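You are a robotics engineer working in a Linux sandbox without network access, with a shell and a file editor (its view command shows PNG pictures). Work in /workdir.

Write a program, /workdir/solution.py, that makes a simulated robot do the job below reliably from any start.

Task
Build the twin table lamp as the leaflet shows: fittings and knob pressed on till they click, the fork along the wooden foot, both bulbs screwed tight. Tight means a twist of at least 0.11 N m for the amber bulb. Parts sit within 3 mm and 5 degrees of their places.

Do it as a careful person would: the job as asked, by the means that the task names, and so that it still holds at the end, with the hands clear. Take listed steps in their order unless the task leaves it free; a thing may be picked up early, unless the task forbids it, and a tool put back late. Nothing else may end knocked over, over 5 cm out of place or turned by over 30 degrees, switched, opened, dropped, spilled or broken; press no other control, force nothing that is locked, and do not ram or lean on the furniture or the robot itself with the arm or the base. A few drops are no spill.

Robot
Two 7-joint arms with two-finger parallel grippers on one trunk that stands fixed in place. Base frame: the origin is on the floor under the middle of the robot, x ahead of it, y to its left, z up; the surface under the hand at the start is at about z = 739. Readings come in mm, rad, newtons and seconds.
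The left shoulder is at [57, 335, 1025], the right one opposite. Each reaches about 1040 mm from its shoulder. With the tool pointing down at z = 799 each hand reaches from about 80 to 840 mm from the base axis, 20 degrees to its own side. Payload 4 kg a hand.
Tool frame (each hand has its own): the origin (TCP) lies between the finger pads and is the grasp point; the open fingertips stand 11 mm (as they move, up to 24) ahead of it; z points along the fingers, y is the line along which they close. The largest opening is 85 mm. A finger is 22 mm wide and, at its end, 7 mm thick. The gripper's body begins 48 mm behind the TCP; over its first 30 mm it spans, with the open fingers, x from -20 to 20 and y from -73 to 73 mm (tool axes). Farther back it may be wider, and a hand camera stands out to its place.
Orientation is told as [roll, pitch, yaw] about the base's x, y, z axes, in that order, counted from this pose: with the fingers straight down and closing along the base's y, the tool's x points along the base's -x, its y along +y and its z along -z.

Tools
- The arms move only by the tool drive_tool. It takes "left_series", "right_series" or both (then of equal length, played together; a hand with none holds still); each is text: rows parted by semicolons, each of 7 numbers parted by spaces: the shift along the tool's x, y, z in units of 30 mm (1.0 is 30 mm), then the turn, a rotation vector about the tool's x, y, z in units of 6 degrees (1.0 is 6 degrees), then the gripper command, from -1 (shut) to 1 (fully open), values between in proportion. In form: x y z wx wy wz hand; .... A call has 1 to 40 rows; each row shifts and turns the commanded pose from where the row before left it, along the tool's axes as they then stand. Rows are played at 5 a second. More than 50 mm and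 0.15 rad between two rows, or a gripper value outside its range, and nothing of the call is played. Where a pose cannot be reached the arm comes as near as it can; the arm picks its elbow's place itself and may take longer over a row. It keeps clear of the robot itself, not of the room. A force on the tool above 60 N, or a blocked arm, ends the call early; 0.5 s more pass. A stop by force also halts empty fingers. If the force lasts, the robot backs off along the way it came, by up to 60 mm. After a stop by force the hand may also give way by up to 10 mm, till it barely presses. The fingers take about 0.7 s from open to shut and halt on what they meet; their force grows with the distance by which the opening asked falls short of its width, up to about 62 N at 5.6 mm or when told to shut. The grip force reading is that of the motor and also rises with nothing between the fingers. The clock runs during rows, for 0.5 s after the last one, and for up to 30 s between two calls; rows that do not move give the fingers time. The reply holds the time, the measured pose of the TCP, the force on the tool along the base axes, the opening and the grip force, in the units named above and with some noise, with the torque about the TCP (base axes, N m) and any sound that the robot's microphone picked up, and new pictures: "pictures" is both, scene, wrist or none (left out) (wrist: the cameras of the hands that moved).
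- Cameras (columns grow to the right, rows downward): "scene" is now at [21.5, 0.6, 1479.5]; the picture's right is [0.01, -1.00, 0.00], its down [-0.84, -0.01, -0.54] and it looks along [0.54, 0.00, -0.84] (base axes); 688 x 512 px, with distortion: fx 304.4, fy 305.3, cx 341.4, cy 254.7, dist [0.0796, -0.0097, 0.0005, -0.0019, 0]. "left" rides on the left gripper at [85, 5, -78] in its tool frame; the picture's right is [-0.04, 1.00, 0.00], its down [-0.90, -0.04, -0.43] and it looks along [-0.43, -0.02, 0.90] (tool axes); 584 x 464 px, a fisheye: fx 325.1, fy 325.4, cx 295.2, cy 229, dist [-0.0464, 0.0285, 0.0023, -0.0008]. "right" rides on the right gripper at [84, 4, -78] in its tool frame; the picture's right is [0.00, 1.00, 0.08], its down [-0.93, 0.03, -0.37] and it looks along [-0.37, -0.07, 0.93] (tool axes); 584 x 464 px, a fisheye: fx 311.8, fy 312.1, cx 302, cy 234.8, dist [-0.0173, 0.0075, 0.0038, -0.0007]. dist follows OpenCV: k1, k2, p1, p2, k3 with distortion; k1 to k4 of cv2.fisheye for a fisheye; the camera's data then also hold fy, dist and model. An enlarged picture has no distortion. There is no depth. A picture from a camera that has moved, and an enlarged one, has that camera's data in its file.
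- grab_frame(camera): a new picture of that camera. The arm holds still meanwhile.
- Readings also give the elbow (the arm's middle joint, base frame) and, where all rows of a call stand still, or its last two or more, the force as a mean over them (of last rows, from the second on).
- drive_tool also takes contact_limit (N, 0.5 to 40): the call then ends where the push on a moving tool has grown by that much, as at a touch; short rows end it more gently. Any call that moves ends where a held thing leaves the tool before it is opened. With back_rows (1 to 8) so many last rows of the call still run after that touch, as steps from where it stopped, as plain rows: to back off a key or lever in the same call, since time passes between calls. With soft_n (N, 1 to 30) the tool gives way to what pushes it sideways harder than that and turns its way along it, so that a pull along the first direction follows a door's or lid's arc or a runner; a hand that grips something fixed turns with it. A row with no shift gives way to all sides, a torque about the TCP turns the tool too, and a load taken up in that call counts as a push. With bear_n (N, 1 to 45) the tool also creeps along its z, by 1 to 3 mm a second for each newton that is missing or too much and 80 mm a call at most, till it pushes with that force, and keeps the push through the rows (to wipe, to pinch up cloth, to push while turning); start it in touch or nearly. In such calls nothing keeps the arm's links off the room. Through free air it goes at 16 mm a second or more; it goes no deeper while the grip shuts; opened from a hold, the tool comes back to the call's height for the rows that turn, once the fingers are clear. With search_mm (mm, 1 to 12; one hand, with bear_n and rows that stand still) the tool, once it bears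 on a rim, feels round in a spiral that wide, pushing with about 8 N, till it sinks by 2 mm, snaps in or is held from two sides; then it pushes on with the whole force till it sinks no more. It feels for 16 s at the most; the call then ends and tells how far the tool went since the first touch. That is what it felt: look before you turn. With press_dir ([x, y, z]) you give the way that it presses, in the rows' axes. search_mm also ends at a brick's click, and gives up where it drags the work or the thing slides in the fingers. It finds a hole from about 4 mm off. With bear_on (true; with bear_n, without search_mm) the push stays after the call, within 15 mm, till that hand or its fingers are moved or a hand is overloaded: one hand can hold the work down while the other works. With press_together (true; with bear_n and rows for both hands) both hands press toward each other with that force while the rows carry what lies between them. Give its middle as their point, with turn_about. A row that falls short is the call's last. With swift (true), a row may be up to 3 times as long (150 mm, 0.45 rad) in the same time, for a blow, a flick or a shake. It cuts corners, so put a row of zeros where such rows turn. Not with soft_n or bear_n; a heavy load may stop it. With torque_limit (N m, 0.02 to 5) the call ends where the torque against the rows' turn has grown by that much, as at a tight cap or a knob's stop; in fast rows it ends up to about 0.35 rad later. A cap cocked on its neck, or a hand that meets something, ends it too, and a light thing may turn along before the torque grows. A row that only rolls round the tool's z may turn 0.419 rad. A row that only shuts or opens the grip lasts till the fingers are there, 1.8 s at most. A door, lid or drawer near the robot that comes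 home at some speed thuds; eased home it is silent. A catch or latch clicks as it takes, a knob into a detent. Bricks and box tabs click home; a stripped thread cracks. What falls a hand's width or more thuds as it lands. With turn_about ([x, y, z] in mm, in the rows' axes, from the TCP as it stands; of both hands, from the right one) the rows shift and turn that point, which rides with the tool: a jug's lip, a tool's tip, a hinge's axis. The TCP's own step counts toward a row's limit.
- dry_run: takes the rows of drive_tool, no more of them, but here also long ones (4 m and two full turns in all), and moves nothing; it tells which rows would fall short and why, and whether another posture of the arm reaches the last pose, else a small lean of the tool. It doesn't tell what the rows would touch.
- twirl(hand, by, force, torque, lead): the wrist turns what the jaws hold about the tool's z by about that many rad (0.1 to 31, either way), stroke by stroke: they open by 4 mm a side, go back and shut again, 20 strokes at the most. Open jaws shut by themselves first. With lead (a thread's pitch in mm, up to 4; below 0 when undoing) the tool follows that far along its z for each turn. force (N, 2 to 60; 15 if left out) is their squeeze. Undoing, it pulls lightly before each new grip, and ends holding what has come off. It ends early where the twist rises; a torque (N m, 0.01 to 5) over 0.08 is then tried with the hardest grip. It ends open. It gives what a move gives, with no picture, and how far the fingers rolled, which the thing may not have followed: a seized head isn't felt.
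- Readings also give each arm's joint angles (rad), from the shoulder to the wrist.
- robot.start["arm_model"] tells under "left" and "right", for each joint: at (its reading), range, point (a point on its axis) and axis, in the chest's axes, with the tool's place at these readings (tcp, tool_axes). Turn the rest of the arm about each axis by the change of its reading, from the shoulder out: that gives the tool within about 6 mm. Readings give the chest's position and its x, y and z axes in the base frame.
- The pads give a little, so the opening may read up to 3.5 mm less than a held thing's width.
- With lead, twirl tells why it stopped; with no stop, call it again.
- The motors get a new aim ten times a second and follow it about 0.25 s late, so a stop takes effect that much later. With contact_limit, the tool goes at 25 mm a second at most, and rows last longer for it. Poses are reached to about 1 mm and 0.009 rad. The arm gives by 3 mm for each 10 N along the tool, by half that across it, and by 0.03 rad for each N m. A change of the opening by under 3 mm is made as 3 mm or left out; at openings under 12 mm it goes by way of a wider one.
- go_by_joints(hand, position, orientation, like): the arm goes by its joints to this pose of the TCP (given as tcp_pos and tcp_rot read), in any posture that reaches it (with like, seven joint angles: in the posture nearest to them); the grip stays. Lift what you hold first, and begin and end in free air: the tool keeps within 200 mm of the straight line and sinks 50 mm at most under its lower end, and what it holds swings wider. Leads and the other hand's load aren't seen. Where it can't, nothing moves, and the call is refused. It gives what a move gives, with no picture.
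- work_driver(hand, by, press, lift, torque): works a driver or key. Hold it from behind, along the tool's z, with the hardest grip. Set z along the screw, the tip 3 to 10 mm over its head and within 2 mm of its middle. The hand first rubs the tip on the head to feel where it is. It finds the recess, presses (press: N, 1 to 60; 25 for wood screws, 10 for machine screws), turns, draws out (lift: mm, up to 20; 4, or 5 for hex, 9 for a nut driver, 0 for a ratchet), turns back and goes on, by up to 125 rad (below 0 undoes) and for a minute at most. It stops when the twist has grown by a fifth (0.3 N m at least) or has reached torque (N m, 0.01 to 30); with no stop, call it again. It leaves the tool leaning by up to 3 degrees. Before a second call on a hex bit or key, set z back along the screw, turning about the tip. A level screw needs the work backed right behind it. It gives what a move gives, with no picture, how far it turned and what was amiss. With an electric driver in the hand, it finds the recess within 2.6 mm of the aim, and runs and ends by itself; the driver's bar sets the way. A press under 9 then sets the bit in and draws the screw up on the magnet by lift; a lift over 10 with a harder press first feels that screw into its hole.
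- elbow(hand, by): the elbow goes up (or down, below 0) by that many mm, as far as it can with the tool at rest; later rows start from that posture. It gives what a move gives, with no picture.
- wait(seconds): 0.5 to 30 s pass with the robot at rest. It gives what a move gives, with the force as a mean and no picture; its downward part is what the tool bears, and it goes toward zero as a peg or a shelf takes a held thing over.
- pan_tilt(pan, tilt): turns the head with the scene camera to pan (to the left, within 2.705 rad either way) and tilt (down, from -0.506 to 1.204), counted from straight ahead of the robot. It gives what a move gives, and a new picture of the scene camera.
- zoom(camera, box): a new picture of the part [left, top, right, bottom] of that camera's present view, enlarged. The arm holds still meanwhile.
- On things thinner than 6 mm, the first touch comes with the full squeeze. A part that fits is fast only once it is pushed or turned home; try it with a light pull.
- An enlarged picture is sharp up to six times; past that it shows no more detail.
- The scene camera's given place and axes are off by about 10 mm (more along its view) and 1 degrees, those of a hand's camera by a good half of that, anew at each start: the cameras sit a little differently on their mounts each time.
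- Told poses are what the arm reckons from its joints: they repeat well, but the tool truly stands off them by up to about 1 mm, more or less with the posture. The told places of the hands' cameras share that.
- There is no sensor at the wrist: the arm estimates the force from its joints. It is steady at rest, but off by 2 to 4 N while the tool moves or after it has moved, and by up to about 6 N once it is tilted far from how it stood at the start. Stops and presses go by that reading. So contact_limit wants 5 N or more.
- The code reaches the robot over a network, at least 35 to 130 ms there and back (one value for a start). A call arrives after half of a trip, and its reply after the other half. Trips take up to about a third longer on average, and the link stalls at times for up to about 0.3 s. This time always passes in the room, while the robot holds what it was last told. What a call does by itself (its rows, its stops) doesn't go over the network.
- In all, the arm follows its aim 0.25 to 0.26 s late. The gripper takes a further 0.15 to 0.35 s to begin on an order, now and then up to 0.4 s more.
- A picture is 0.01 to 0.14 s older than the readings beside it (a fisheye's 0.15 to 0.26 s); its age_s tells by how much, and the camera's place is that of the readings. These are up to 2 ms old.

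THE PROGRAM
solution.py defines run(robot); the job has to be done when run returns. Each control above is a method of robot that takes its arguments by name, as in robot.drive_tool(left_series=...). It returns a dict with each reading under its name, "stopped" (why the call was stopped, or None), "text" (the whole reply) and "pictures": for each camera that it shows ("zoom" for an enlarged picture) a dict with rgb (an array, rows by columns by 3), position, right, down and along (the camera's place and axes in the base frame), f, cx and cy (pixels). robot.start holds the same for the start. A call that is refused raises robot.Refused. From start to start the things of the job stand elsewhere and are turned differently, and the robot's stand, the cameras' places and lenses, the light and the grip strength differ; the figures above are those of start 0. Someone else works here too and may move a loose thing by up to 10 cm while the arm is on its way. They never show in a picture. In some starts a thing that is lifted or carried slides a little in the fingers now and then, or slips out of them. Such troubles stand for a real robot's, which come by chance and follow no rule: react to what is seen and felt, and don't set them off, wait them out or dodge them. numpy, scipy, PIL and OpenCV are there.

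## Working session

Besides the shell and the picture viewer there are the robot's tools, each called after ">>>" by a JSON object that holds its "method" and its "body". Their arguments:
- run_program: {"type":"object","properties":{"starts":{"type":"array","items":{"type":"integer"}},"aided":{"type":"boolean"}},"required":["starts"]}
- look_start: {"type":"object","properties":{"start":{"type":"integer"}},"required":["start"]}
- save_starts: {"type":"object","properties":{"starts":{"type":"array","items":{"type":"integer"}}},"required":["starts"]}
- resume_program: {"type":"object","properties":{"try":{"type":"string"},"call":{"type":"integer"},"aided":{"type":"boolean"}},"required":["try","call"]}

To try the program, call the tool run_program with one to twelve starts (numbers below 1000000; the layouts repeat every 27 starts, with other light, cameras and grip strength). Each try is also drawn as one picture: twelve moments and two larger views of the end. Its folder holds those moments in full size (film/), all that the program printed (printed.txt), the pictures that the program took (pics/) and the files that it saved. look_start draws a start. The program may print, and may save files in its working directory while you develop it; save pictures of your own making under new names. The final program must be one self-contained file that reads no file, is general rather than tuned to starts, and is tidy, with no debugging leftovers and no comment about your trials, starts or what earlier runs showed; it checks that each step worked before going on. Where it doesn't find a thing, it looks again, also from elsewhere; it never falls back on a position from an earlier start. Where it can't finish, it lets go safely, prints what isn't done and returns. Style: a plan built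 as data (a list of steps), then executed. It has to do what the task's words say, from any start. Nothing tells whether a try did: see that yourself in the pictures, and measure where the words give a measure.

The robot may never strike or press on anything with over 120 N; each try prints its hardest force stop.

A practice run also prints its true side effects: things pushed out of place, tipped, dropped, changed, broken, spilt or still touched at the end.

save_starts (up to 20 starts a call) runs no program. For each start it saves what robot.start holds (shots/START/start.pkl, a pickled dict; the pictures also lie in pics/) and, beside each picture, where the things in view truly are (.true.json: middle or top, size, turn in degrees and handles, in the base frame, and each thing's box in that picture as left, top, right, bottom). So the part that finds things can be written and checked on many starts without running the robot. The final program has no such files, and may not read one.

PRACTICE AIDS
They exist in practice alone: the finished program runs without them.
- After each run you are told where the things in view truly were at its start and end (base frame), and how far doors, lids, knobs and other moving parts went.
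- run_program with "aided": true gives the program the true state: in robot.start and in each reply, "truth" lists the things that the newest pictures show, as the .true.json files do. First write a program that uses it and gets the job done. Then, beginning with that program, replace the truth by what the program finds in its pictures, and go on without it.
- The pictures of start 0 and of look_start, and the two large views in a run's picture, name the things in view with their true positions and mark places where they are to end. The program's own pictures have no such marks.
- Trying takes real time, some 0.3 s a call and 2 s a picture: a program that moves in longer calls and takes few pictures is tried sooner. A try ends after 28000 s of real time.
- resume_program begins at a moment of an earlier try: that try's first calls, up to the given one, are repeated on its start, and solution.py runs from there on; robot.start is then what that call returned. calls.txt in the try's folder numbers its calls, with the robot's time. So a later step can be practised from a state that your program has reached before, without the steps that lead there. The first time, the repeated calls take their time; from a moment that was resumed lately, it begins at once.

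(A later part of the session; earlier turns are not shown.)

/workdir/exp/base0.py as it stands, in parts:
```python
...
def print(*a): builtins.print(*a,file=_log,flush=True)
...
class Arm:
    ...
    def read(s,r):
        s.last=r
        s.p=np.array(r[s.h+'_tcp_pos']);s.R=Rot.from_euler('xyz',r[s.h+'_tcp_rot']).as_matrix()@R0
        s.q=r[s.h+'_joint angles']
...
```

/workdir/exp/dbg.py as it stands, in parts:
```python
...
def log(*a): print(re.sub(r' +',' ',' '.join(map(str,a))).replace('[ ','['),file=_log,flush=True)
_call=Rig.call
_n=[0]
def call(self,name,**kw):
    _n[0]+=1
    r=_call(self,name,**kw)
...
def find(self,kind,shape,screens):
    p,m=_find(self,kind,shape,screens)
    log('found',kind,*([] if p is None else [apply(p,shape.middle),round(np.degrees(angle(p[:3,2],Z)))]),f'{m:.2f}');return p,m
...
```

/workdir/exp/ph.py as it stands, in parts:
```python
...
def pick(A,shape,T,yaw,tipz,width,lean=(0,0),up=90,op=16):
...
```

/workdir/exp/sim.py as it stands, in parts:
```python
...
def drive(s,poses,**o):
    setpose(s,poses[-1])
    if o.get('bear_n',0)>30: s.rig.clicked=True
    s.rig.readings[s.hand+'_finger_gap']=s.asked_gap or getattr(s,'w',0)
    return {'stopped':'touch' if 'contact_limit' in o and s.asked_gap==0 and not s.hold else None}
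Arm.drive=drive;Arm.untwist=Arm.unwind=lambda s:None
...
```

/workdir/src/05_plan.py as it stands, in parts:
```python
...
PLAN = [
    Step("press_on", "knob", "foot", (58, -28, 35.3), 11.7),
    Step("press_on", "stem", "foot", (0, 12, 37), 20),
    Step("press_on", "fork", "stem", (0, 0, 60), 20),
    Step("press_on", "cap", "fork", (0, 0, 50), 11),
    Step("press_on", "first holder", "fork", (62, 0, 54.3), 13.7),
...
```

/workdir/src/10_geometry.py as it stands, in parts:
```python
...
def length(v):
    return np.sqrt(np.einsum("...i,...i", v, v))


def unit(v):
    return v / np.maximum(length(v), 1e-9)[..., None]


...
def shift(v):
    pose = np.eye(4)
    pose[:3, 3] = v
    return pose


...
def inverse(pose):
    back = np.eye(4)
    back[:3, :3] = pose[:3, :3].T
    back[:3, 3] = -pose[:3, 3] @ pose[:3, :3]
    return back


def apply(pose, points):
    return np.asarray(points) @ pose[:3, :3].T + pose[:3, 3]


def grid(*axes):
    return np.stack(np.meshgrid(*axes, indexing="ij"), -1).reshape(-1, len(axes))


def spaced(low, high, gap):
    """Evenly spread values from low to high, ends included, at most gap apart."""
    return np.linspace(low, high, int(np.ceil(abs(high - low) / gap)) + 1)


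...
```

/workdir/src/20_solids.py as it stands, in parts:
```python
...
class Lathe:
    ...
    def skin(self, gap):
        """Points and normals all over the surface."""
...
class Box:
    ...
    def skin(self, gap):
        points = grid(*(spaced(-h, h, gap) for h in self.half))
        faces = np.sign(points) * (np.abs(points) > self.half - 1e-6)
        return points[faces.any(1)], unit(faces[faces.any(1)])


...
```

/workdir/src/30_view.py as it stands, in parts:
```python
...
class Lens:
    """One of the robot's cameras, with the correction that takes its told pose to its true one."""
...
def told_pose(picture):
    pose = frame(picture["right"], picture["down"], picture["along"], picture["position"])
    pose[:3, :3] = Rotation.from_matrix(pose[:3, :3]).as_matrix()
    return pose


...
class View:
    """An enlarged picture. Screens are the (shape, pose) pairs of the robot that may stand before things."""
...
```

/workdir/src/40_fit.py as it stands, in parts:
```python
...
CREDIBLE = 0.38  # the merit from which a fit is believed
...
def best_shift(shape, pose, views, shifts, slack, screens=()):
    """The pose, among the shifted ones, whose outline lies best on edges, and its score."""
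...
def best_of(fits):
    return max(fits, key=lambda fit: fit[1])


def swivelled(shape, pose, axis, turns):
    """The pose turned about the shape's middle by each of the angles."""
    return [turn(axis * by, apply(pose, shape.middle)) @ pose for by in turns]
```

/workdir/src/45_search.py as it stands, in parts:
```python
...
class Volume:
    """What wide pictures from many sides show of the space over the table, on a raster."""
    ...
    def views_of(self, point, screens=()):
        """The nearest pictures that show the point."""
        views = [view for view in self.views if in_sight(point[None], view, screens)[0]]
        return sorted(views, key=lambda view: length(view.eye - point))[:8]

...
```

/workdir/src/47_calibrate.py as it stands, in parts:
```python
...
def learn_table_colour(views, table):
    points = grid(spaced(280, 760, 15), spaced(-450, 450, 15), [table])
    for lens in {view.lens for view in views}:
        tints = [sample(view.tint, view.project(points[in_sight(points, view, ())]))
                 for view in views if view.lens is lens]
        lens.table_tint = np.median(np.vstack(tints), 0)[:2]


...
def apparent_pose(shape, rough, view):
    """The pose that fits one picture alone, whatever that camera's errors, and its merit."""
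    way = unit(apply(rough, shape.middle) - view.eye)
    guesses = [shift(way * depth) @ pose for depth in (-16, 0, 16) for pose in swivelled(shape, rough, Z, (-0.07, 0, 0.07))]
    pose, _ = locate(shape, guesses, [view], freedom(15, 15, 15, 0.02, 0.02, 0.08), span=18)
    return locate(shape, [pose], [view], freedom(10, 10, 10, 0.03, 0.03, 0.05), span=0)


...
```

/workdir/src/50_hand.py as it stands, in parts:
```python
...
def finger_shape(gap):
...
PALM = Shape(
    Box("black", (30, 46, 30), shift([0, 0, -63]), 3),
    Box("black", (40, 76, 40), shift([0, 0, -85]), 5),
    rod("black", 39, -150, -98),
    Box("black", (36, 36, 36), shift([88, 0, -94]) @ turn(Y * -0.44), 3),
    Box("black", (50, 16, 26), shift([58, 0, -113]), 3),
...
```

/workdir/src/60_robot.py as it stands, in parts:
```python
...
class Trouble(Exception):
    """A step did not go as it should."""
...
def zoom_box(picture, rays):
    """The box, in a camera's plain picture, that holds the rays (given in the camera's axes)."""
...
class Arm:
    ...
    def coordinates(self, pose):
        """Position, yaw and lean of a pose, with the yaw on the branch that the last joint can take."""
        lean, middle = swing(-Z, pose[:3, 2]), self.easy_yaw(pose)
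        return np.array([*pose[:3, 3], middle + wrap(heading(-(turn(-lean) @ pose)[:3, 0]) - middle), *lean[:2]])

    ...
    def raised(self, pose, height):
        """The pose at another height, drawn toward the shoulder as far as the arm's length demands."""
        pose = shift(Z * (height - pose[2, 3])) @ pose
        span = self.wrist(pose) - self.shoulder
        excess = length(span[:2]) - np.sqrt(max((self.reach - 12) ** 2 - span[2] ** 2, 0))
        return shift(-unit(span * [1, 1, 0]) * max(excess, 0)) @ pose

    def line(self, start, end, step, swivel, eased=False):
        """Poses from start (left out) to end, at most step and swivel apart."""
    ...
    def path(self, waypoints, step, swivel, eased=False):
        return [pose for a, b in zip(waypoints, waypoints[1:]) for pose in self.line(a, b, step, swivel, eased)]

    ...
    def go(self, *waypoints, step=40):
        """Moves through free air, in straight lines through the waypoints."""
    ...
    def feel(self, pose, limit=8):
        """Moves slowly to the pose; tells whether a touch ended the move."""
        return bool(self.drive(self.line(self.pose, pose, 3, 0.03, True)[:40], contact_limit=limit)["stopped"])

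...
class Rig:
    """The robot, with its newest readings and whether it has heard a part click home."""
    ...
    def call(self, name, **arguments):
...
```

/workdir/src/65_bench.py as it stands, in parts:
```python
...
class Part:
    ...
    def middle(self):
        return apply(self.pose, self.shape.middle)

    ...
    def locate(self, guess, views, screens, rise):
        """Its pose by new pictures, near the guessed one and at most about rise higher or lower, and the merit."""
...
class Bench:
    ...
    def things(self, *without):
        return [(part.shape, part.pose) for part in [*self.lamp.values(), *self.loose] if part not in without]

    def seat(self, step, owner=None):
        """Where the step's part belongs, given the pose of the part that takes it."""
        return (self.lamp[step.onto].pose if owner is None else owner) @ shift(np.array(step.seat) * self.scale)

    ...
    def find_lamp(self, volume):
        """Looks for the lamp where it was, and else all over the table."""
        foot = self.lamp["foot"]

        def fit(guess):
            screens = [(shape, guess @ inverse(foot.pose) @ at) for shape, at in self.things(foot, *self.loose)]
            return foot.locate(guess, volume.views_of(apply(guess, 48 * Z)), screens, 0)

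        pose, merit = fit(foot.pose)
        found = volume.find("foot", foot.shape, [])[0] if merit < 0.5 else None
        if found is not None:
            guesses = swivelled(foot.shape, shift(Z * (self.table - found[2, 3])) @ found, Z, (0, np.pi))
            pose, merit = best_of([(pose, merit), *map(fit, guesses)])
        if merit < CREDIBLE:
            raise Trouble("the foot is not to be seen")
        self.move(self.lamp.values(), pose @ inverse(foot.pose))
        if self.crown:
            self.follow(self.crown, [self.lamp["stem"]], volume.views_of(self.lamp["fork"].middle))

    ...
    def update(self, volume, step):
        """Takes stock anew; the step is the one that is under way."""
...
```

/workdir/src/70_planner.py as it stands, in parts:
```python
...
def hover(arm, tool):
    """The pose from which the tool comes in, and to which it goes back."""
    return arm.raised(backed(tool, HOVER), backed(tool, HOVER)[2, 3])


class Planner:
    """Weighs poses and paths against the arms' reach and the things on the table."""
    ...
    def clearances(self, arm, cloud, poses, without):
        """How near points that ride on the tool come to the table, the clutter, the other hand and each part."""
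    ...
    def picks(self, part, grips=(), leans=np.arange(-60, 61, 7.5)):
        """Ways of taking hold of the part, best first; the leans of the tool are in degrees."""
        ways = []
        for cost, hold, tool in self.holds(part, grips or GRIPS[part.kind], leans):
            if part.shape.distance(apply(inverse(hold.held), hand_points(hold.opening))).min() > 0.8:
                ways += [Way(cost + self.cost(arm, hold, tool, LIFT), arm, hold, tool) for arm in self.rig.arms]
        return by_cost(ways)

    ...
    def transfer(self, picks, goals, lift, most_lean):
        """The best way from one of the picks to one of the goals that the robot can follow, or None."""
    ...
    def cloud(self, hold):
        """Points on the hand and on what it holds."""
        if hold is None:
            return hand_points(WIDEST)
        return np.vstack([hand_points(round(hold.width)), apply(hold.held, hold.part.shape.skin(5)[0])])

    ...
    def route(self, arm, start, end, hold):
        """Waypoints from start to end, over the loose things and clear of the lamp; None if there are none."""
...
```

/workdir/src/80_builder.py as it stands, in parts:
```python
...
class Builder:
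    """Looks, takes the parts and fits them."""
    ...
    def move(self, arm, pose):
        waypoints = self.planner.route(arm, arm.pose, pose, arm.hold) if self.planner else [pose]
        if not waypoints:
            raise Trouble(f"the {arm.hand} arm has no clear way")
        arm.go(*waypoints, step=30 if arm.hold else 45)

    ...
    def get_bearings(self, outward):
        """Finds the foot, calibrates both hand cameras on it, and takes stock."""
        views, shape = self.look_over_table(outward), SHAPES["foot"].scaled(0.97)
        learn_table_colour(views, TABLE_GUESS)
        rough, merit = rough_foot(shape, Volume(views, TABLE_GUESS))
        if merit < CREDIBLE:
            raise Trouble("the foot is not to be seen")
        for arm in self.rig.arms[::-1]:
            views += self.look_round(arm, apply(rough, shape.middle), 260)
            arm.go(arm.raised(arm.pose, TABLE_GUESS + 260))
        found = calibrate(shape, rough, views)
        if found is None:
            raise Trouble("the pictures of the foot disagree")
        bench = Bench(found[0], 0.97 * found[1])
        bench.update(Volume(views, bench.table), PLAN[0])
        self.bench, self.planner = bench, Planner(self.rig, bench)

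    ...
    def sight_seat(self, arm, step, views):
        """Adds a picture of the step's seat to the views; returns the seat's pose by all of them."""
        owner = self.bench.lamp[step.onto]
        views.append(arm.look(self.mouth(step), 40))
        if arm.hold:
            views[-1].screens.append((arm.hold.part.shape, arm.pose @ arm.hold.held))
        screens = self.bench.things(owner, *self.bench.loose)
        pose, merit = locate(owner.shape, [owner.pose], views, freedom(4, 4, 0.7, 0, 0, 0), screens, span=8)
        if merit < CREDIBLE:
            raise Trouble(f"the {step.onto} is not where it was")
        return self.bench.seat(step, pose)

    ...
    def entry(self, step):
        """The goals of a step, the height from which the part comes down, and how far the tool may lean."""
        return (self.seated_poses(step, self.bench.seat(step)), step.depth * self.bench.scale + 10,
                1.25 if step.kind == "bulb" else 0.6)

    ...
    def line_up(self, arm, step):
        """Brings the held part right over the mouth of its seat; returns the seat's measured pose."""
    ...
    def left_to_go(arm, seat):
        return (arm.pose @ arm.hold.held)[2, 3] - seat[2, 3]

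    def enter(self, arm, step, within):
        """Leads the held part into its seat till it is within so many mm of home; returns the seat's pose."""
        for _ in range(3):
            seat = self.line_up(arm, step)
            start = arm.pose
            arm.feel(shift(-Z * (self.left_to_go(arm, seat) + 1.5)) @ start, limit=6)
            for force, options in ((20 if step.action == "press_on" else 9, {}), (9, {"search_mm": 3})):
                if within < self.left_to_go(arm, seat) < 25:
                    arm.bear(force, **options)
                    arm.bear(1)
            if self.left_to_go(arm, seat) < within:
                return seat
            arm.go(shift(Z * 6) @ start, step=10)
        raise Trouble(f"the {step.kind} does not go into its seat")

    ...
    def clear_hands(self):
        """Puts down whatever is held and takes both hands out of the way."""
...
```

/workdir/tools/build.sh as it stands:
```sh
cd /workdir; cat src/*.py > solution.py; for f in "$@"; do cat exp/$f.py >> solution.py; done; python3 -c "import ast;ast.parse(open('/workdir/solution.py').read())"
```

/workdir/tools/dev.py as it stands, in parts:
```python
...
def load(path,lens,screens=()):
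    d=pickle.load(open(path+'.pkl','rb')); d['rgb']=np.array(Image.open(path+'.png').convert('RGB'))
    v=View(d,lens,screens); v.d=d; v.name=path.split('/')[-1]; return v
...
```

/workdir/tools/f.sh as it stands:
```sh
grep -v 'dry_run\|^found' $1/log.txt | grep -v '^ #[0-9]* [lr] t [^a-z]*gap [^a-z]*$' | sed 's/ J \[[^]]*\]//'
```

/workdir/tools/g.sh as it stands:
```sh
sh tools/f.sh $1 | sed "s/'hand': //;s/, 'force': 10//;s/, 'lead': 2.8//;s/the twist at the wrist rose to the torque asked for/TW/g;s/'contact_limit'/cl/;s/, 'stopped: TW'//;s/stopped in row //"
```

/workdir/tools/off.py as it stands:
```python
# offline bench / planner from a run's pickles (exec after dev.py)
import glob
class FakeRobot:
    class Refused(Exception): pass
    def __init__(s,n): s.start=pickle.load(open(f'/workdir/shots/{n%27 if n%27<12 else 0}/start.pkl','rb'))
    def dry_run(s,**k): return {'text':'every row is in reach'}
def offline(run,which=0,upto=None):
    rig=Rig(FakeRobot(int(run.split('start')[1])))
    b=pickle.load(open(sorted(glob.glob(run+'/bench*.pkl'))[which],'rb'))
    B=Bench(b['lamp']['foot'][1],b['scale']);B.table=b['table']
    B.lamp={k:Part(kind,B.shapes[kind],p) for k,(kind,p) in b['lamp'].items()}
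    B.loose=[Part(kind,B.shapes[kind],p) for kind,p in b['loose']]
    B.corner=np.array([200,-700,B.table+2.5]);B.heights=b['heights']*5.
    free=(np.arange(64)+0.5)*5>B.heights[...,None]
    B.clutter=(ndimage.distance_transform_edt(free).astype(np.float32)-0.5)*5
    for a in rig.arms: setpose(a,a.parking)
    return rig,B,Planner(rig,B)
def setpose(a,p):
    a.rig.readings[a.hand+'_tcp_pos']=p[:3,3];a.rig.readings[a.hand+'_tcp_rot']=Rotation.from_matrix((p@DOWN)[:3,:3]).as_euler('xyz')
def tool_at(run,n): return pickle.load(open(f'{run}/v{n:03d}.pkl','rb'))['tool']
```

```bash
cd /workdir && cat > exp/r34.py <<'EOF'
exec(open('/workdir/tools/dev.py').read());exec(open('/workdir/tools/off.py').read())
rig,B,P=offline('runs/023_start34',1)
for st in PLAN[3:7]:
    B.lamp[st.name]=Part(st.kind,B.shapes[st.kind],B.seat(st))
B.loose=[p for p in B.loose if p.kind=='shade' or p.kind=='bulb' and p.middle[0]<500]
print({k:p.middle.round() for k,p in B.lamp.items()})
b=Builder.__new__(Builder);b.rig,b.bench,b.planner=rig,B,P
part=[p for p in B.loose if p.kind=='bulb'][0]
w=P.transfer(P.picks(part),*b.entry(PLAN[7]));A=w.arm;print(A.hand,w.pick[:3,3],w.place[:3,3])
R=P.route(A,A.pose,hover(A,w.pick),None)
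for i,p in enumerate(A.path([A.pose,*R],45,.125,True)):
    print(i+1,A.coordinates(p).round(1),P.clearances(A,P.cloud(None),[p],None).min().round())
EOF
OMP_NUM_THREADS=1 python exp/r34.py; ls runs/023_start34/film
```

```text
{'foot': array([426.,  59., 762.]), 'knob': array([401.,   2., 776.]), 'stem': array([437.,  59., 807.]), 'fork': array([437.,  60., 859.]), 'cap': array([437.,  60., 884.]), 'first holder': array([440.,   0., 902.]), 'second holder': array([434., 120., 902.]), 'first bulb': array([440.,   0., 937.])}
left [ 418.31 -119.14  763.46] [441.89 127.08 957.46]
1 [ 469.6  551.4 1019.8    3.1   -0.     0. ] 30.0
2 [ 468.9  534.2 1019.3    3.    -0.     0. ] 30.0
3 [ 467.7  508.4 1018.6    2.9   -0.     0. ] 30.0
4 [ 466.6  482.6 1017.9    2.8   -0.     0. ] 30.0
5 [ 465.5  456.7 1017.2    2.7   -0.     0.1] 30.0
6 [ 464.4  430.9 1016.5    2.6   -0.     0.1] 30.0
7 [ 463.2  405.1 1015.8    2.5   -0.     0.1] 30.0
8 [ 462.1  379.3 1015.2    2.4   -0.     0.1] 30.0
9 [ 461.   353.5 1014.5    2.3   -0.     0.1] 30.0
10 [ 459.8  327.7 1013.8    2.2   -0.     0.1] 30.0
11 [ 458.7  301.8 1013.1    2.1   -0.1    0.1] 30.0
12 [ 457.6  276.  1012.4    2.    -0.1    0.2] 30.0
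13 [ 456.5  250.2 1011.7    1.8   -0.1    0.2] 30.0
14 [ 455.3  224.4 1011.     1.7   -0.1    0.2] 30.0
15 [ 454.2  198.6 1010.3    1.6   -0.1    0.2] 30.0
16 [ 453.1  172.8 1009.6    1.5   -0.1    0.2] 30.0
17 [ 452.   147.  1008.9    1.4   -0.1    0.2] 30.0
18 [ 450.8  121.1 1008.2    1.3   -0.1    0.2] 30.0
19 [ 449.7   95.3 1007.5    1.2   -0.1    0.3] 30.0
20 [ 448.6   69.5 1006.8    1.1   -0.1    0.3] 30.0
21 [ 447.4   43.7 1006.2    1.    -0.1    0.3] 30.0
22 [ 446.3   17.9 1005.5    0.9   -0.1    0.3] 30.0
23 [ 445.2   -7.9 1004.8    0.8   -0.1    0.3] 30.0
24 [ 444.1  -33.8 1004.1    0.7   -0.1    0.3] 30.0
25 [ 442.9  -59.6 1003.4    0.6   -0.1    0.3] 30.0
26 [ 441.8  -85.4 1002.7    0.4   -0.1    0.4] 30.0
27 [ 441.  -102.6 1002.2    0.4   -0.1    0.4] 30.0
28 [ 440.7 -111.2 1002.     0.3   -0.1    0.4] 30.0
29 [ 440.7 -111.2  989.9    0.3   -0.1    0.4] 30.0
30 [ 440.7 -111.2  965.7    0.3   -0.1    0.4] 30.0
31 [ 440.7 -111.2  929.5    0.3   -0.1    0.4] 16.0
32 [ 440.7 -111.2  893.2    0.3   -0.1    0.4] 15.0
33 [ 440.7 -111.2  857.     0.3   -0.1    0.4] 5.0
34 [ 440.7 -111.2  832.8    0.3   -0.1    0.4] 8.0
35 [ 440.7 -111.2  820.7    0.3   -0.1    0.4] 8.0
00_0s.png
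01_39s.png
02_73s.png
03_141s.png
04_207s.png
05_289s.png
06_360s.png
07_527s.png
08_773s.png
09_1007s.png
10_1138s.png
11_1277s.png
```

```bash
cd /workdir && for r in 34 60; do sh tools/g.sh runs/023_start$r | awk '/STEP press_on cap/,/STEP press_on second/' | cut -c1-150 | grep -B4 -A5 TROUBLE; grep "found cap" runs/023_start$r/log.txt; done; grep -c TROUBLE runs/023*/log.txt
```

```text
STEP press_on cap call 165 cpu 45
way 310 left cost 0.6 width 26 lean 0 0 [605.3 115.1 760.3] [436.5 59.5 901.9]
fit sight cap [169] d [-1.4 -1.3 -0. ] rot [0. 0. 0.] m 0.00
TROUBLE the cap is not where it was
fit fit foot [201, 224] d [0.4 -0.2 0. ] rot [0. 0. -0.1] m 0.73
fit follow ? [201, 224] d [0.4 0.6 0. ] rot [0. 0. 0.] m 0.79
fit update cap [201, 224] d [0. -0.1 -0.4] rot [0.8 0.2 0. ] m 0.00
way 261 left cost 0.6 width 26 lean 0 0 [605.3 200.3 760.3] [437.4 59.9 901.9]
fit sight cap [228] d [-0.1 -0.1 -0. ] rot [0. 0. 0.] m 0.64
found cap [605.3 115.1 742.2] 0 0.68
found cap [605.3 200.3 742. ] 0 0.61
STEP press_on cap call 170 cpu 53
way 84 left cost 1.2 width 25 lean -8 -8 [630.8 276.6 768.9] [608.7 18.2 907.1]
fit sight cap [174] d [-0.2 -2.3 -0. ] rot [0. 0. 0.] m 0.61
fit sight cap [176] d [1.5 -6.2 -0. ] rot [0. 0. 0.] m 0.00
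TROUBLE the cap is not where it was
fit fit foot [209, 228] d [0.3 0.7 0. ] rot [0. 0. 0.1] m 0.64
fit follow ? [209, 228] d [0.3 0.3 0. ] rot [0. 0. 0.1] m 0.76
fit update cap [209, 230] d [0. 0.9 -0.5] rot [-3.3 -0.6 -0. ] m 0.00
way 234 left cost 1.0 width 25 lean 0 0 [576.4 195.1 767.7] [608.8 17.3 905.8]
fit sight cap [236] d [0.5 -1.3 -0. ] rot [0. 0. 0.] m 0.62
--
 #280 r {'bear_n': 14} t 535.8 [608.9 -42.3 932.8] F [-3. -3.5 11.7] gap 26.0 ['heard: snap']
 #281 r {'bear_n': 1} t 537.5 [608.3 -41.3 933.2] F [-0.7 -3. -0.6] gap 26.0 
togo 0.1 side [-0.4 0.2]
fit leave_in_seat holder [284] d [3.2 -3.2 10.2] rot [-0.2 -0.4 0. ] m 0.25
TROUBLE the first holder does not show in its seat
fit fit foot [316, 335] d [2.4 -6.5 0. ] rot [0. 0. -0.3] m 0.36
fit fit foot [316, 335] d [0.1 0. 0. ] rot [0. 0. 0.] m 0.60
fit fit foot [316, 335] d [-0.1 0.2 0. ] rot [0. 0. 0.] m 0.31
fit follow ? [316, 335] d [0.2 0.3 0. ] rot [0. 0. 0.1] m 0.63
fit update holder [335, 314] d [0.5 -0.1 0. ] rot [-2.4 -0.5 0. ] m 0.70
found cap [629.8 278.3 748.2] 0 0.50
found cap [576.3 195.1 748.8] 0 0.45
runs/023_start34/log.txt:4
runs/023_start37/log.txt:0
runs/023_start38/log.txt:0
runs/023_start54/log.txt:0
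runs/023_start58/log.txt:0
runs/023_start60/log.txt:2
```

```bash
cd /workdir
cat src/30_view.py src/47_calibrate.py; sed -n 1,102p src/45_search.py | grep -n "def \|class "
```

```text
# ---------------------------------------------------------------- pictures

# Ranges of redness and blueness (counted from the table's) and of brightness, all on a log scale.
COLOURS = {
    "pale": [(0.05, 0.35), (0.0, 0.38), (4.2, 9)],
    "black": [(0.04, 0.38), (-0.05, 0.38), (0, 4.65)],
    "red": [(0.7, 9), (-0.5, 0.5), (0, 9)],
    "amber": [(0.38, 0.8), (-9, -0.18), (4.2, 9)],
    "brass": [(0.1, 0.6), (-9, -0.05), (4.2, 9)],
    "brown": [(0.32, 0.68), (-0.22, 0.15), (4.1, 5.0)],
}


class Lens:
    """One of the robot's cameras, with the correction that takes its told pose to its true one."""

    def __init__(self):
        self.fix = np.eye(4)
        self.table_tint = np.zeros(2)


def told_pose(picture):
    pose = frame(picture["right"], picture["down"], picture["along"], picture["position"])
    pose[:3, :3] = Rotation.from_matrix(pose[:3, :3]).as_matrix()
    return pose


def sample(image, pixels):
    """The image's values at an array of pixel positions; zero outside it."""
    flat = pixels.reshape(-1, 2).astype(np.float32)
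    padded = np.resize(flat, (len(flat) // 1000 + 1, 1000, 2))
    values = cv2.remap(image, padded, None, cv2.INTER_LINEAR)
    return values.reshape(-1, *image.shape[2:])[:len(flat)].reshape(pixels.shape[:-1] + image.shape[2:])


class View:
    """An enlarged picture. Screens are the (shape, pose) pairs of the robot that may stand before things."""

    def __init__(self, picture, lens, screens=()):
        self.rgb = np.ascontiguousarray(picture["rgb"], np.uint8)
        self.told, self.lens, self.screens = told_pose(picture), lens, list(screens)
        self.f, self.centre = picture["f"], np.array([picture["cx"], picture["cy"]])
        self.size = np.array(self.rgb.shape[1::-1])

    @property
    def pose(self):
        return self.told @ self.lens.fix

    @property
    def eye(self):
        return self.pose[:3, 3]

    def project(self, points):
        local = apply(inverse(self.pose), points)
        return local[..., :2] / np.maximum(local[..., 2:], 1e-3) * self.f + self.centre

    def shows(self, points):
        pixels = self.project(points)
        return ((pixels > 2) & (pixels < self.size - 3)).all(-1)

    def grain(self, point):
        """The size of a pixel at that point."""
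        return max(apply(inverse(self.pose), point)[2], 1) / self.f

    def on_level(self, pixels, height):
        """Where the rays through the pixels meet a level plane."""
        flat = (np.asarray(pixels, float) - self.centre) / self.f
        rays = np.concatenate([flat, np.ones_like(flat[..., :1])], -1) @ self.pose[:3, :3].T
        return self.eye + rays * (height - self.eye[2]) / np.minimum(rays[..., 2:], -1e-3)

    def silhouette(self, things):
        """A mask of where the (shape, pose) pairs stand in the picture."""
        mask = np.zeros(self.rgb.shape[:2], np.uint8)
        for shape, pose in things:
            for hull in shape.hulls:
                pixels = np.clip(self.project(apply(pose, hull.points[hull.vertices])), -1e4, 1e4).round().astype(np.int32)
                cv2.fillConvexPoly(mask, cv2.convexHull(pixels), 1)
        return mask

    @cached_property
    def clear(self):
        """A mask of the pixels that the robot does not cover."""
        return 1 - cv2.dilate(self.silhouette(self.screens), np.ones((15, 15)))

    @property
    @lru_cache(maxsize=2)
    def tint(self):
        """Redness, blueness and brightness of each pixel."""
        red, green, blue = cv2.split(np.log(cv2.GaussianBlur(self.rgb.astype(np.float32), (0, 0), 1) + 12))
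        return np.dstack([red - green, blue - green, (red + green + blue) / 3])

    @lru_cache(maxsize=16)
    def likeness(self, colour):
        """How well each pixel has the named colour, from 0 to 1."""
        tint = self.tint - np.float32([*self.lens.table_tint, 0])
        if colour == "table":
            margin = np.minimum(0.03 + 0.2 * length(self.lens.table_tint) - length(tint[..., :2]), tint[..., 2] - 3.9)
        else:
            low, high = np.float32(COLOURS[colour]).T
            margin = np.min(cv2.split(np.minimum(tint - low, high - tint)), 0)
        return np.clip(0.5 + margin / 0.05, 0, 1).astype(np.float32) * self.clear

    @property
    @lru_cache(maxsize=8)
    def tone(self):
        """The picture on a scale on which steps count about alike in dark and bright places."""
        return cv2.GaussianBlur(np.log(self.rgb.astype(np.float32) + 30), (0, 0), 0.8)

    @cached_property
    def edges(self):
        """Thin edges, as vectors of twice their normal's angle, up to 100 long."""
        gx, gy = (cv2.Sobel(self.tone, cv2.CV_32F, *order) / 8 for order in ((1, 0), (0, 1)))
        double = np.dstack([(gx * gx - gy * gy).sum(2), 2 * (gx * gy).sum(2)])
        strength = np.sqrt(length(double))
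        half = np.arctan2(double[..., 1], double[..., 0]) / 2
        normal, pixels = np.dstack([np.cos(half), np.sin(half)]), np.dstack(np.indices(half.shape)[::-1])
        crest = (strength >= sample(strength, pixels + normal)) & (strength >= sample(strength, pixels - normal))
        return np.round(100 * unit(double) * (crest * edge_weight(strength))[..., None]).astype(np.int8)

    @lru_cache(maxsize=12)
    def spread_edges(self, blur):
        return cv2.GaussianBlur(self.edges * np.float32(0.025 * blur), (0, 0), blur)


def edge_weight(strength):
    return strength ** 2 / (strength ** 2 + 0.04 ** 2)


# ---------------------------------------------------------------- calibration on the wooden foot

def learn_table_colour(views, table):
    points = grid(spaced(280, 760, 15), spaced(-450, 450, 15), [table])
    for lens in {view.lens for view in views}:
        tints = [sample(view.tint, view.project(points[in_sight(points, view, ())]))
                 for view in views if view.lens is lens]
        lens.table_tint = np.median(np.vstack(tints), 0)[:2]


def showing_whole(shape, pose, views):
    return [view for view in views if in_sight(apply(pose, shape.skin(15)[0]), view, ()).mean() > 0.85]


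def apparent_pose(shape, rough, view):
    """The pose that fits one picture alone, whatever that camera's errors, and its merit."""
    way = unit(apply(rough, shape.middle) - view.eye)
    guesses = [shift(way * depth) @ pose for depth in (-16, 0, 16) for pose in swivelled(shape, rough, Z, (-0.07, 0, 0.07))]
    pose, _ = locate(shape, guesses, [view], freedom(15, 15, 15, 0.02, 0.02, 0.08), span=18)
    return locate(shape, [pose], [view], freedom(10, 10, 10, 0.03, 0.03, 0.05), span=0)


def rough_foot(shape, volume):
    """Where the foot about is, while the cameras are not yet calibrated, and the merit of that."""
    fits = [(None, 0.0)]
    for pose in list(volume.hunches(shape, rest_turns("foot", 0), ()))[::4]:
        for view in showing_whole(shape, pose, volume.views_of(pose[:3, 3]))[:2]:
            seen, merit = best_of(apparent_pose(shape, guess, view) for guess in swivelled(shape, pose, Z, (0, np.pi)))
            middle = view.on_level(view.project(apply(seen, shape.middle)), volume.table + shape.middle[2])
            fits.append((shift(middle) @ turn(Z * heading(seen[:3, 0])) @ shift(-shape.middle), merit))
    return best_of(fits)


def calibrate(shape, rough, views):
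    """Sets the lenses' corrections so that all pictures agree about the foot.

    Returns the foot's pose and its size as a multiple of the shape's, or None if the pictures disagree.
    """
    lenses = list(dict.fromkeys(view.lens for view in views))
    fits = {view: apparent_pose(shape, rough, view) for view in showing_whole(shape, rough, views)}
    sightings = {view: inverse(view.pose) @ pose for view, (pose, merit) in fits.items() if merit > CREDIBLE}

    def unpack(values):
        fixes = {lens: shift(5 * fix[:3]) @ turn(fix[3:] / 100) for lens, fix in zip(lenses, values[5:].reshape(-1, 6))}
        return shift(values[:3]) @ rough @ turn(Z * values[3] / 100), 1 + values[4] / 100, fixes

    def misfit(values):
        foot, growth, fixes = unpack(values)
        errors = [values[5:]]
        for view, seen in sightings.items():
            due, ray = inverse(view.told @ fixes[view.lens]) @ foot, apply(seen, shape.middle) * growth
            off = apply(due, shape.middle * growth) - ray
            off -= 0.6 * unit(ray) * (off @ unit(ray))
            errors += [off / (0.3 + 0.0015 * length(ray)), rotation_vector(due @ inverse(seen)) / 0.01]
        return np.concatenate(errors)

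    if any(sum(view.lens is lens for view in sightings) < 5 for lens in lenses):
        return None
    result = least_squares(misfit, np.zeros(5 + 6 * len(lenses)), loss="soft_l1")
    if np.abs(result.fun).mean() > 1.5:
        return None
    foot, growth, fixes = unpack(result.x)
    for lens in lenses:
        lens.fix = fixes[lens]
    return foot, growth


3:def overlaps(shape, pose, things):
10:class Volume:
14:    def __init__(self, views, table):
20:    def gather(self, images):
30:    def share(self, colour):
37:    def solid(self):
42:    def backdrop(self):
46:    def heights(self):
52:    def hunches(self, shape, turns, screens):
81:    def views_of(self, point, screens=()):
86:    def find(self, kind, shape, screens):
```

```bash
cd /workdir && python - <<'EOF'
import pickle,re,glob,numpy as np
for k in range(12):
    s=pickle.load(open(f'shots/{k}/start.pkl','rb'));print(s['head pan, tilt'],end=' ')
print(s['arm_model']['left']['range']);print({k:v for k,v in s['pictures']['scene'].items() if k!='rgb'})
J=np.array([[float(x) for x in m.split()] for f in glob.glob('runs/02[03]*/log.txt') for m in re.findall(r'J \[([^]]*)\]',open(f).read())[8:]])
print(J.min(0),J.max(0))
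EOF
grep -h twirl runs/023*/log.txt | sed "s/.*'torque': \([0-9.]*\).*\] \(the\)\?.*rolled: \([0-9.]*\).*/\1 \2 \3;/" | tr '\n' ' ' | sed 's/0.06 /\n/g'; grep -h "fit follow" runs/023*/log.txt | awk '{print $(NF-2)}' | tr '\n' ' '
```

```text
[0.009, 1.005] [-0.082, 0.909] [-0.305, 0.871] [-0.127, 0.841] [0.037, 0.81] [0.059, 0.927] [0.031, 0.93] [-0.045, 0.997] [0.113, 0.937] [0.127, 0.871] [0.003, 0.812] [-0.218, 0.988] [[-3.05433, 3.05433], [-2.19911, 2.19911], [-3.05433, 3.05433], [0.03491, 2.53073], [-3.05433, 3.05433], [-2.04204, 2.04204], [-3.05433, 3.05433]]
{'position': array([  20.9,  -17. , 1480.9]), 'right': array([-0.2162, -0.9763,  0.    ]), 'down': array([-0.815 ,  0.1805, -0.5507]), 'along': array([ 0.5377, -0.1191, -0.8347]), 'f': 326.2, 'cx': 332.9, 'cy': 259.2, 'fy': 326.6, 'dist': array([ 0.0756, -0.0161,  0.0008,  0.0011,  0.    ]), 'model': 'radial', 'age_s': 0.036}
[-1.   0.1 -1.5  0.3 -1.7 -0.2 -3.1] [1.7 1.5 1.8 2.3 1.6 2.  3. ]

 12.915; 0.3 the 0.716; 0.3 the 0.0; 
the 13.317; 0.3 the 0.192; 0.3 the 0.017; 
the 13.98; 0.3 the 0.192; 0.3 the 0.017; 
the 14.155; 0.3 the 0.192; 0.3 the 0.0; 
 13.265; 0.3  1.501; 0.3  1.501; 0.3 the 0.716; 0.3 the 0.017; 
 15.708; 0.3 the 1.065; 0.3 the 0.017; 
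the 12.968; 0.3 the 0.035; 
the 12.776; 0.3 the 0.192; 0.3 the 0.017; 
 12.741; 0.3 the 0.716; 0.3 the 0.0; 
the 13.16; 0.3 the 0.192; 0.3 the 0.0; 
the 13.334; 0.3 the 0.035; 
 12.392; 0.3 the 1.047; 0.3 the 0.017; 0.] 0.5] 0.5] 0.1] 0.1] 0.3] 0.2] 0.1] -0.] -0.] -0.1] -0.2] 0.2] -0.1] -0.4] -0.1] -0.2] -0.3] -0.] 0.] 0.] 0.4] 0.2] -0.1] -0.1] 0.1] -0.4] 0.] -0.2] -0.3] 0.1] 0.] 0.1] 0.1] 0.8] 0.4] -0.3] -0.4] 0.] -0.1] 
```

```bash
cd /workdir && python tools/sub.py <<'EOF'
@@@ src/60_robot.py
<<<<
def cone(direction, spread):
....
class Arm:
====
def cone(point, radius):
    """Four rays that graze a ball about the point, which is given in a camera's axes."""
    return [point + sign * radius * unit(np.cross(point, axis)) for axis in (X, Y) for sign in (-1, 1)]


>>>>
<<<<
    def feel(self, pose, limit=8):
....
    def bear(self, force, **options):
====
    def feel(self, pose, limit=8, step=3):
        """Moves slowly to the pose; tells whether a touch ended the move."""
        return bool(self.drive(self.line(self.pose, pose, step, 0.03, True)[:40], contact_limit=limit)["stopped"])

>>>>
<<<<
        direction = apply(inverse(self.pose @ self.mount), point)
....
    def picture(self, rays):
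====
        return self.picture(cone(apply(inverse(self.pose @ self.mount), point), radius))

    def look_wide(self):
        return self.picture(cone(Z - 0.05 * Y, 0.878))

>>>>
<<<<
        self.arms = [Arm(self, "left"), Arm(self, "right")]
====
        self.arms = [Arm(self, "left"), Arm(self, "right")]
        self.lens, self.plain = Lens(), self.call("pan_tilt", pan=0, tilt=0.95)["pictures"]["scene"]

    def look(self, point, radius):
        """An enlarged picture of a ball about the point, by the head's camera."""
        box = zoom_box(self.plain, cone(apply(inverse(told_pose(self.plain)), point), radius))
        hands = [(shape, arm.pose) for arm in self.arms for shape in (PALM, finger_shape(round(arm.gap)))]
        return View(self.call("zoom", camera="scene", box=box)["pictures"]["zoom"], self.lens, hands)
>>>>
@@@ src/65_bench.py
<<<<
    def find_lamp(self, volume):
....
        if merit < CREDIBLE:
            raise Trouble("the foot is not to be seen")
====
    def fit_foot(self, guess, views):
        foot = self.lamp["foot"]
        screens = [(shape, guess @ inverse(foot.pose) @ at) for shape, at in self.things(foot, *self.loose)]
        return foot.locate(guess, views, screens, 0)

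    def spot_foot(self, view):
        """The foot's pose by one picture from afar, where it was or up to a hand's width away, and the merit."""
        foot = self.lamp["foot"]
        fits = [self.fit_foot(foot.pose, [view])]
        if fits[0][1] < 0.55:
            shifts = grid(*[spaced(-STRAY, STRAY, 4)] * 2, [0])
            poses = swivelled(foot.shape, foot.pose, Z, spaced(-0.24, 0.24, 0.08))
            fits.append(self.fit_foot(best_of(best_shift(foot.shape, pose, [view], shifts, 3) for pose in poses)[0], [view]))
        return best_of(fits)

    def find_lamp(self, volume):
        """Looks for the lamp where it was, and else all over the table."""
        foot = self.lamp["foot"]

        def fit(guess):
            return self.fit_foot(guess, volume.views_of(apply(guess, 48 * Z)))

        pose, merit = fit(foot.pose)
        found = volume.find("foot", foot.shape, [])[0] if merit < 0.5 else None
        if found is not None:
            guesses = swivelled(foot.shape, shift(Z * (self.table - found[2, 3])) @ found, Z, (0, np.pi))
            pose, merit = best_of([(pose, merit), *map(fit, guesses)])
>>>>
<<<<
HANDY = np.array([440, 0])  # where both arms reach best
====
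HANDY = np.array([440, 0])  # where both arms reach best
STRAY = 112.0               # how far someone else may have moved a thing
>>>>
<<<<
    @property
    def crown(self):
====
    @property
    def lamp_points(self):
        return np.vstack([apply(part.pose, part.shape.skin(7)[0]) for part in self.lamp.values()])

    @property
    def crown(self):
>>>>
<<<<
        points = np.vstack([apply(part.pose, part.shape.skin(7)[0]) for part in self.lamp.values()])
        options = [(None, -np.inf)]
====
        points, options = self.lamp_points, [(None, -np.inf)]
>>>>
@@@ src/70_planner.py
<<<<
    def route(self, arm, start, end, hold):
....
    def vantage(self, arm, above, mouth):
====
    def is_near_lamp(self, arm, pose):
        """Whether the lamp, if it is moved, can be in the way of the hand at this pose."""
        points, foot = apply(pose, self.cloud(arm.hold)), self.bench.lamp["foot"]
        low = points[points[:, 2] < self.bench.lamp_points[:, 2].max() + 10]
        return bool((length((low - foot.middle)[:, :2]) < foot.shape.radius + STRAY).any())

    def route(self, arm, start, end, hold):
        """Waypoints from start to end, over the loose things and if possible over the lamp; None if there are none."""
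        cloud, load = self.cloud(hold), hold and hold.part
        at_ends = self.clearances(arm, cloud, [start, end], load)
        floors = self.bench.table + np.arange(115, 330, 35)
        over_lamp = max(self.bench.lamp_points[:, 2].max() + 26, floors[0])
        for (margin, choosy), floor in itertools.product(((20, True), (6, False)), (over_lamp, *floors)):
            rises = [(pose, floor - apply(pose, cloud)[:, 2].min()) for pose in (start, end)]
            corners = [arm.raised(pose, pose[2, 3] + rise) for pose, rise in rises if rise > 5]
            poses = arm.path([start, *corners, end], 15, 0.12)
            if choosy and np.isinf(sum(map(arm.strain, corners))) or not all(map(arm.reaches, poses[2:])):
                continue
            if (self.clearances(arm, cloud, poses, load) > np.minimum(at_ends - 3, margin)).all():
                return [*corners, end]
        return None

>>>>
@@@ src/80_builder.py
<<<<
class Builder:
====
class LampMoved(Trouble):
    """The lamp has been seen at a new place."""


class Builder:
>>>>
<<<<
        arm.go(*waypoints, step=30 if arm.hold else 45)
====
        if not self.planner or not self.planner.is_near_lamp(arm, pose):
            return arm.go(*waypoints, step=30 if arm.hold else 45)
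        arm.go(arm.pose, *waypoints[:-1], step=30 if arm.hold else 45)
        for stage in arm.line(arm.pose, pose, 70, 0.5):
            self.watch_lamp()
            if arm.feel(stage, limit=12, step=5):
                raise Trouble(f"the {arm.hand} hand met something on its way")

    def watch_lamp(self):
        """Sees by the head's camera whether someone has moved the lamp."""
        foot = self.bench.lamp["foot"]
        pose, merit = self.bench.spot_foot(self.rig.look(foot.middle, foot.shape.radius + STRAY))
        if merit > CREDIBLE and length((pose - foot.pose)[:3, 3]) > 6:
            self.bench.move(self.bench.lamp.values(), pose @ inverse(foot.pose))
            raise LampMoved("the lamp has been moved")
>>>>
<<<<
        bench.update(Volume(views, bench.table), PLAN[0])
        self.bench, self.planner = bench, Planner(self.rig, bench)
====
        bench.update(Volume(views, bench.table), PLAN[0])
        self.calibrate_head(bench)
        self.bench, self.planner = bench, Planner(self.rig, bench)

    def calibrate_head(self, bench):
        """Makes the head's camera see the foot where the hands' cameras see it."""
        self.clear_hands()
        foot = bench.lamp["foot"]
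        view = self.rig.look(foot.middle, foot.shape.radius + STRAY)
        learn_table_colour([view], bench.table)
        seen, merit = apparent_pose(foot.shape, bench.spot_foot(view)[0], view)
        if merit < CREDIBLE:
            raise Trouble("the head does not see the foot")
        view.lens.fix = inverse(view.told) @ foot.pose @ inverse(seen) @ view.pose
>>>>
<<<<
        if merit < CREDIBLE:
            raise Trouble(f"the {step.onto} is not where it was")
====
        if merit < CREDIBLE:
            self.watch_lamp()
            raise Trouble(f"the {step.onto} is not where it was")
>>>>
<<<<
        for _ in range(3):
            seat = self.line_up(arm, step)
....
    def leave_in_seat(self, arm, step, seat):
====
        for _ in range(4):
            try:
                seat = self.line_up(arm, step)
                touched = arm.feel(shift(-Z * (self.left_to_go(arm, seat) + 8)) @ arm.pose, limit=6)
                if not self.rig.clicked:
                    self.watch_lamp()
                for force, options in ((20 if step.action == "press_on" else 9, {}), (9, {"search_mm": 3})):
                    if within < self.left_to_go(arm, seat) < 25:
                        arm.bear(force, **options)
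                        arm.bear(1)
                if self.rig.clicked or touched and self.left_to_go(arm, seat) < within:
                    return seat
            except LampMoved as moved:
                print(f"{step.name}: {moved}")
            arm.feel(shift(Z * max(step.depth + 10 - self.left_to_go(arm, self.bench.seat(step)), 0)) @ arm.pose, limit=25)
        raise Trouble(f"the {step.kind} does not go into its seat")

>>>>
<<<<
        return arm.feel(shift(-Z * beyond) @ tool)
====
        touched = arm.feel(shift(-Z * beyond) @ tool)
        self.watch_lamp()
        return touched
>>>>
<<<<
for _ in range(6))
====
for _ in range(8))
>>>>
<<<<
            try:
                self.clear_hands()
                if not self.bench:
====
            try:
                if self.bench and attempt:
                    with contextlib.suppress(LampMoved):
                        self.watch_lamp()
                self.clear_hands()
                if not self.bench:
>>>>
@@@ src/00_head.py
<<<<
import copy
====
import contextlib
import copy
>>>>
@@@ exp/dbg.py
<<<<
tint=A.lens.table_tint)
====
tint=A.lens.table_tint,**(dict(head=(self.lens.fix,self.lens.table_tint),arms=[(a.pose,a.gap) for a in self.arms],lamp={k:(p.kind,p.pose) for k,p in _B[-1].lamp.items()},scale=_B[-1].scale) if kw['camera']=='scene' else {}))
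>>>>
<<<<
_locate=locate;
====
_lk=Rig.look
def lk(self,*a):
    v=_lk(self,*a);v.n=_n[0];return v
Rig.look=lk
_locate=locate;
>>>>
<<<<
    if who!='apparent_pose':
====
    if who=='fit_foot': who=f.f_back.f_back.f_code.co_name
    if who!='apparent_pose':
>>>>
@@@ tools/off.py
<<<<
    def dry_run(s,**k):
====
    def pan_tilt(s,**k): return {'text':'','pictures':s.start['pictures']}
    def dry_run(s,**k):
>>>>
@@@ exp/sim.py
<<<<
Arm.look=lambda *a:None;
====
Arm.look=Builder.watch_lamp=lambda *a:None;
>>>>
<<<<
if 'contact_limit' in o and s.asked_gap==0 and not s.hold else None}
====
if o.get('contact_limit')==6 or o.get('contact_limit')==8 and s.asked_gap==0 and not s.hold else None}
>>>>
EOF
(OMP_NUM_THREADS=1 python exp/sim.py 0:0 2:0 3:0 > /tmp/a.txt 2>&1 &  OMP_NUM_THREADS=1 python exp/sim.py 6:0 7:0 9:0 > /tmp/b.txt 2>&1; wait); tail -n 8 /tmp/a.txt /tmp/b.txt
```

```text
==> /tmp/a.txt <==
0:0 [355, 72, 49] |kn 2 |st 0 |fo 4 |ca 1 |ho 1 |ho 2 |bu 4 turn_bulb4 |bu 12 turn_bulb5 |sh 0 |sh 0 |fo 34s
2:0 [598, 6, -87] |kn 1 |st 0 |fo 5 |ca 1 |ho 0 |ho 0 |bu 20 5 turn_bulb7 |bu 2 4 turn_bulb5 |sh 2 |sh 2 |fo 49s
3:0 [586, 85, -80] |kn 1 |st 0 |fo 4 |ca 1 |ho 1 |ho 0 |bu 4 turn_bulb5 |bu 3 5 turn_bulb7 |sh 1 |sh 1 |fo 49s

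==> /tmp/b.txt <==
6:0 [599, 17, -91] |kn 2 |st 0 |fo 5 |ca 1 |ho 0 |ho 2 |bu 4 turn_bulb5 |bu 13 turn_bulb7 |sh 2 |sh 1 |fo 45s
7:0 [425, 59, -87] |kn 1 |st 0 |fo 3 |ca 1 |ho 0 |ho 1 |bu 4 turn_bulb4 |bu 5 turn_bulb4 |sh 0 |sh 0 |fo 44s
9:0 [565, 56, -175] |kn 2 |st 0 |fo 6 |ca 1 |ho 0 |ho 1 |bu 7 turn_bulb8 |bu 28 turn_bulb6 |sh 0 |sh 1 |fo 36s
```

```bash
cd /workdir && sh tools/build.sh dbg && python -c "import solution"
```

```text
(no output)
```

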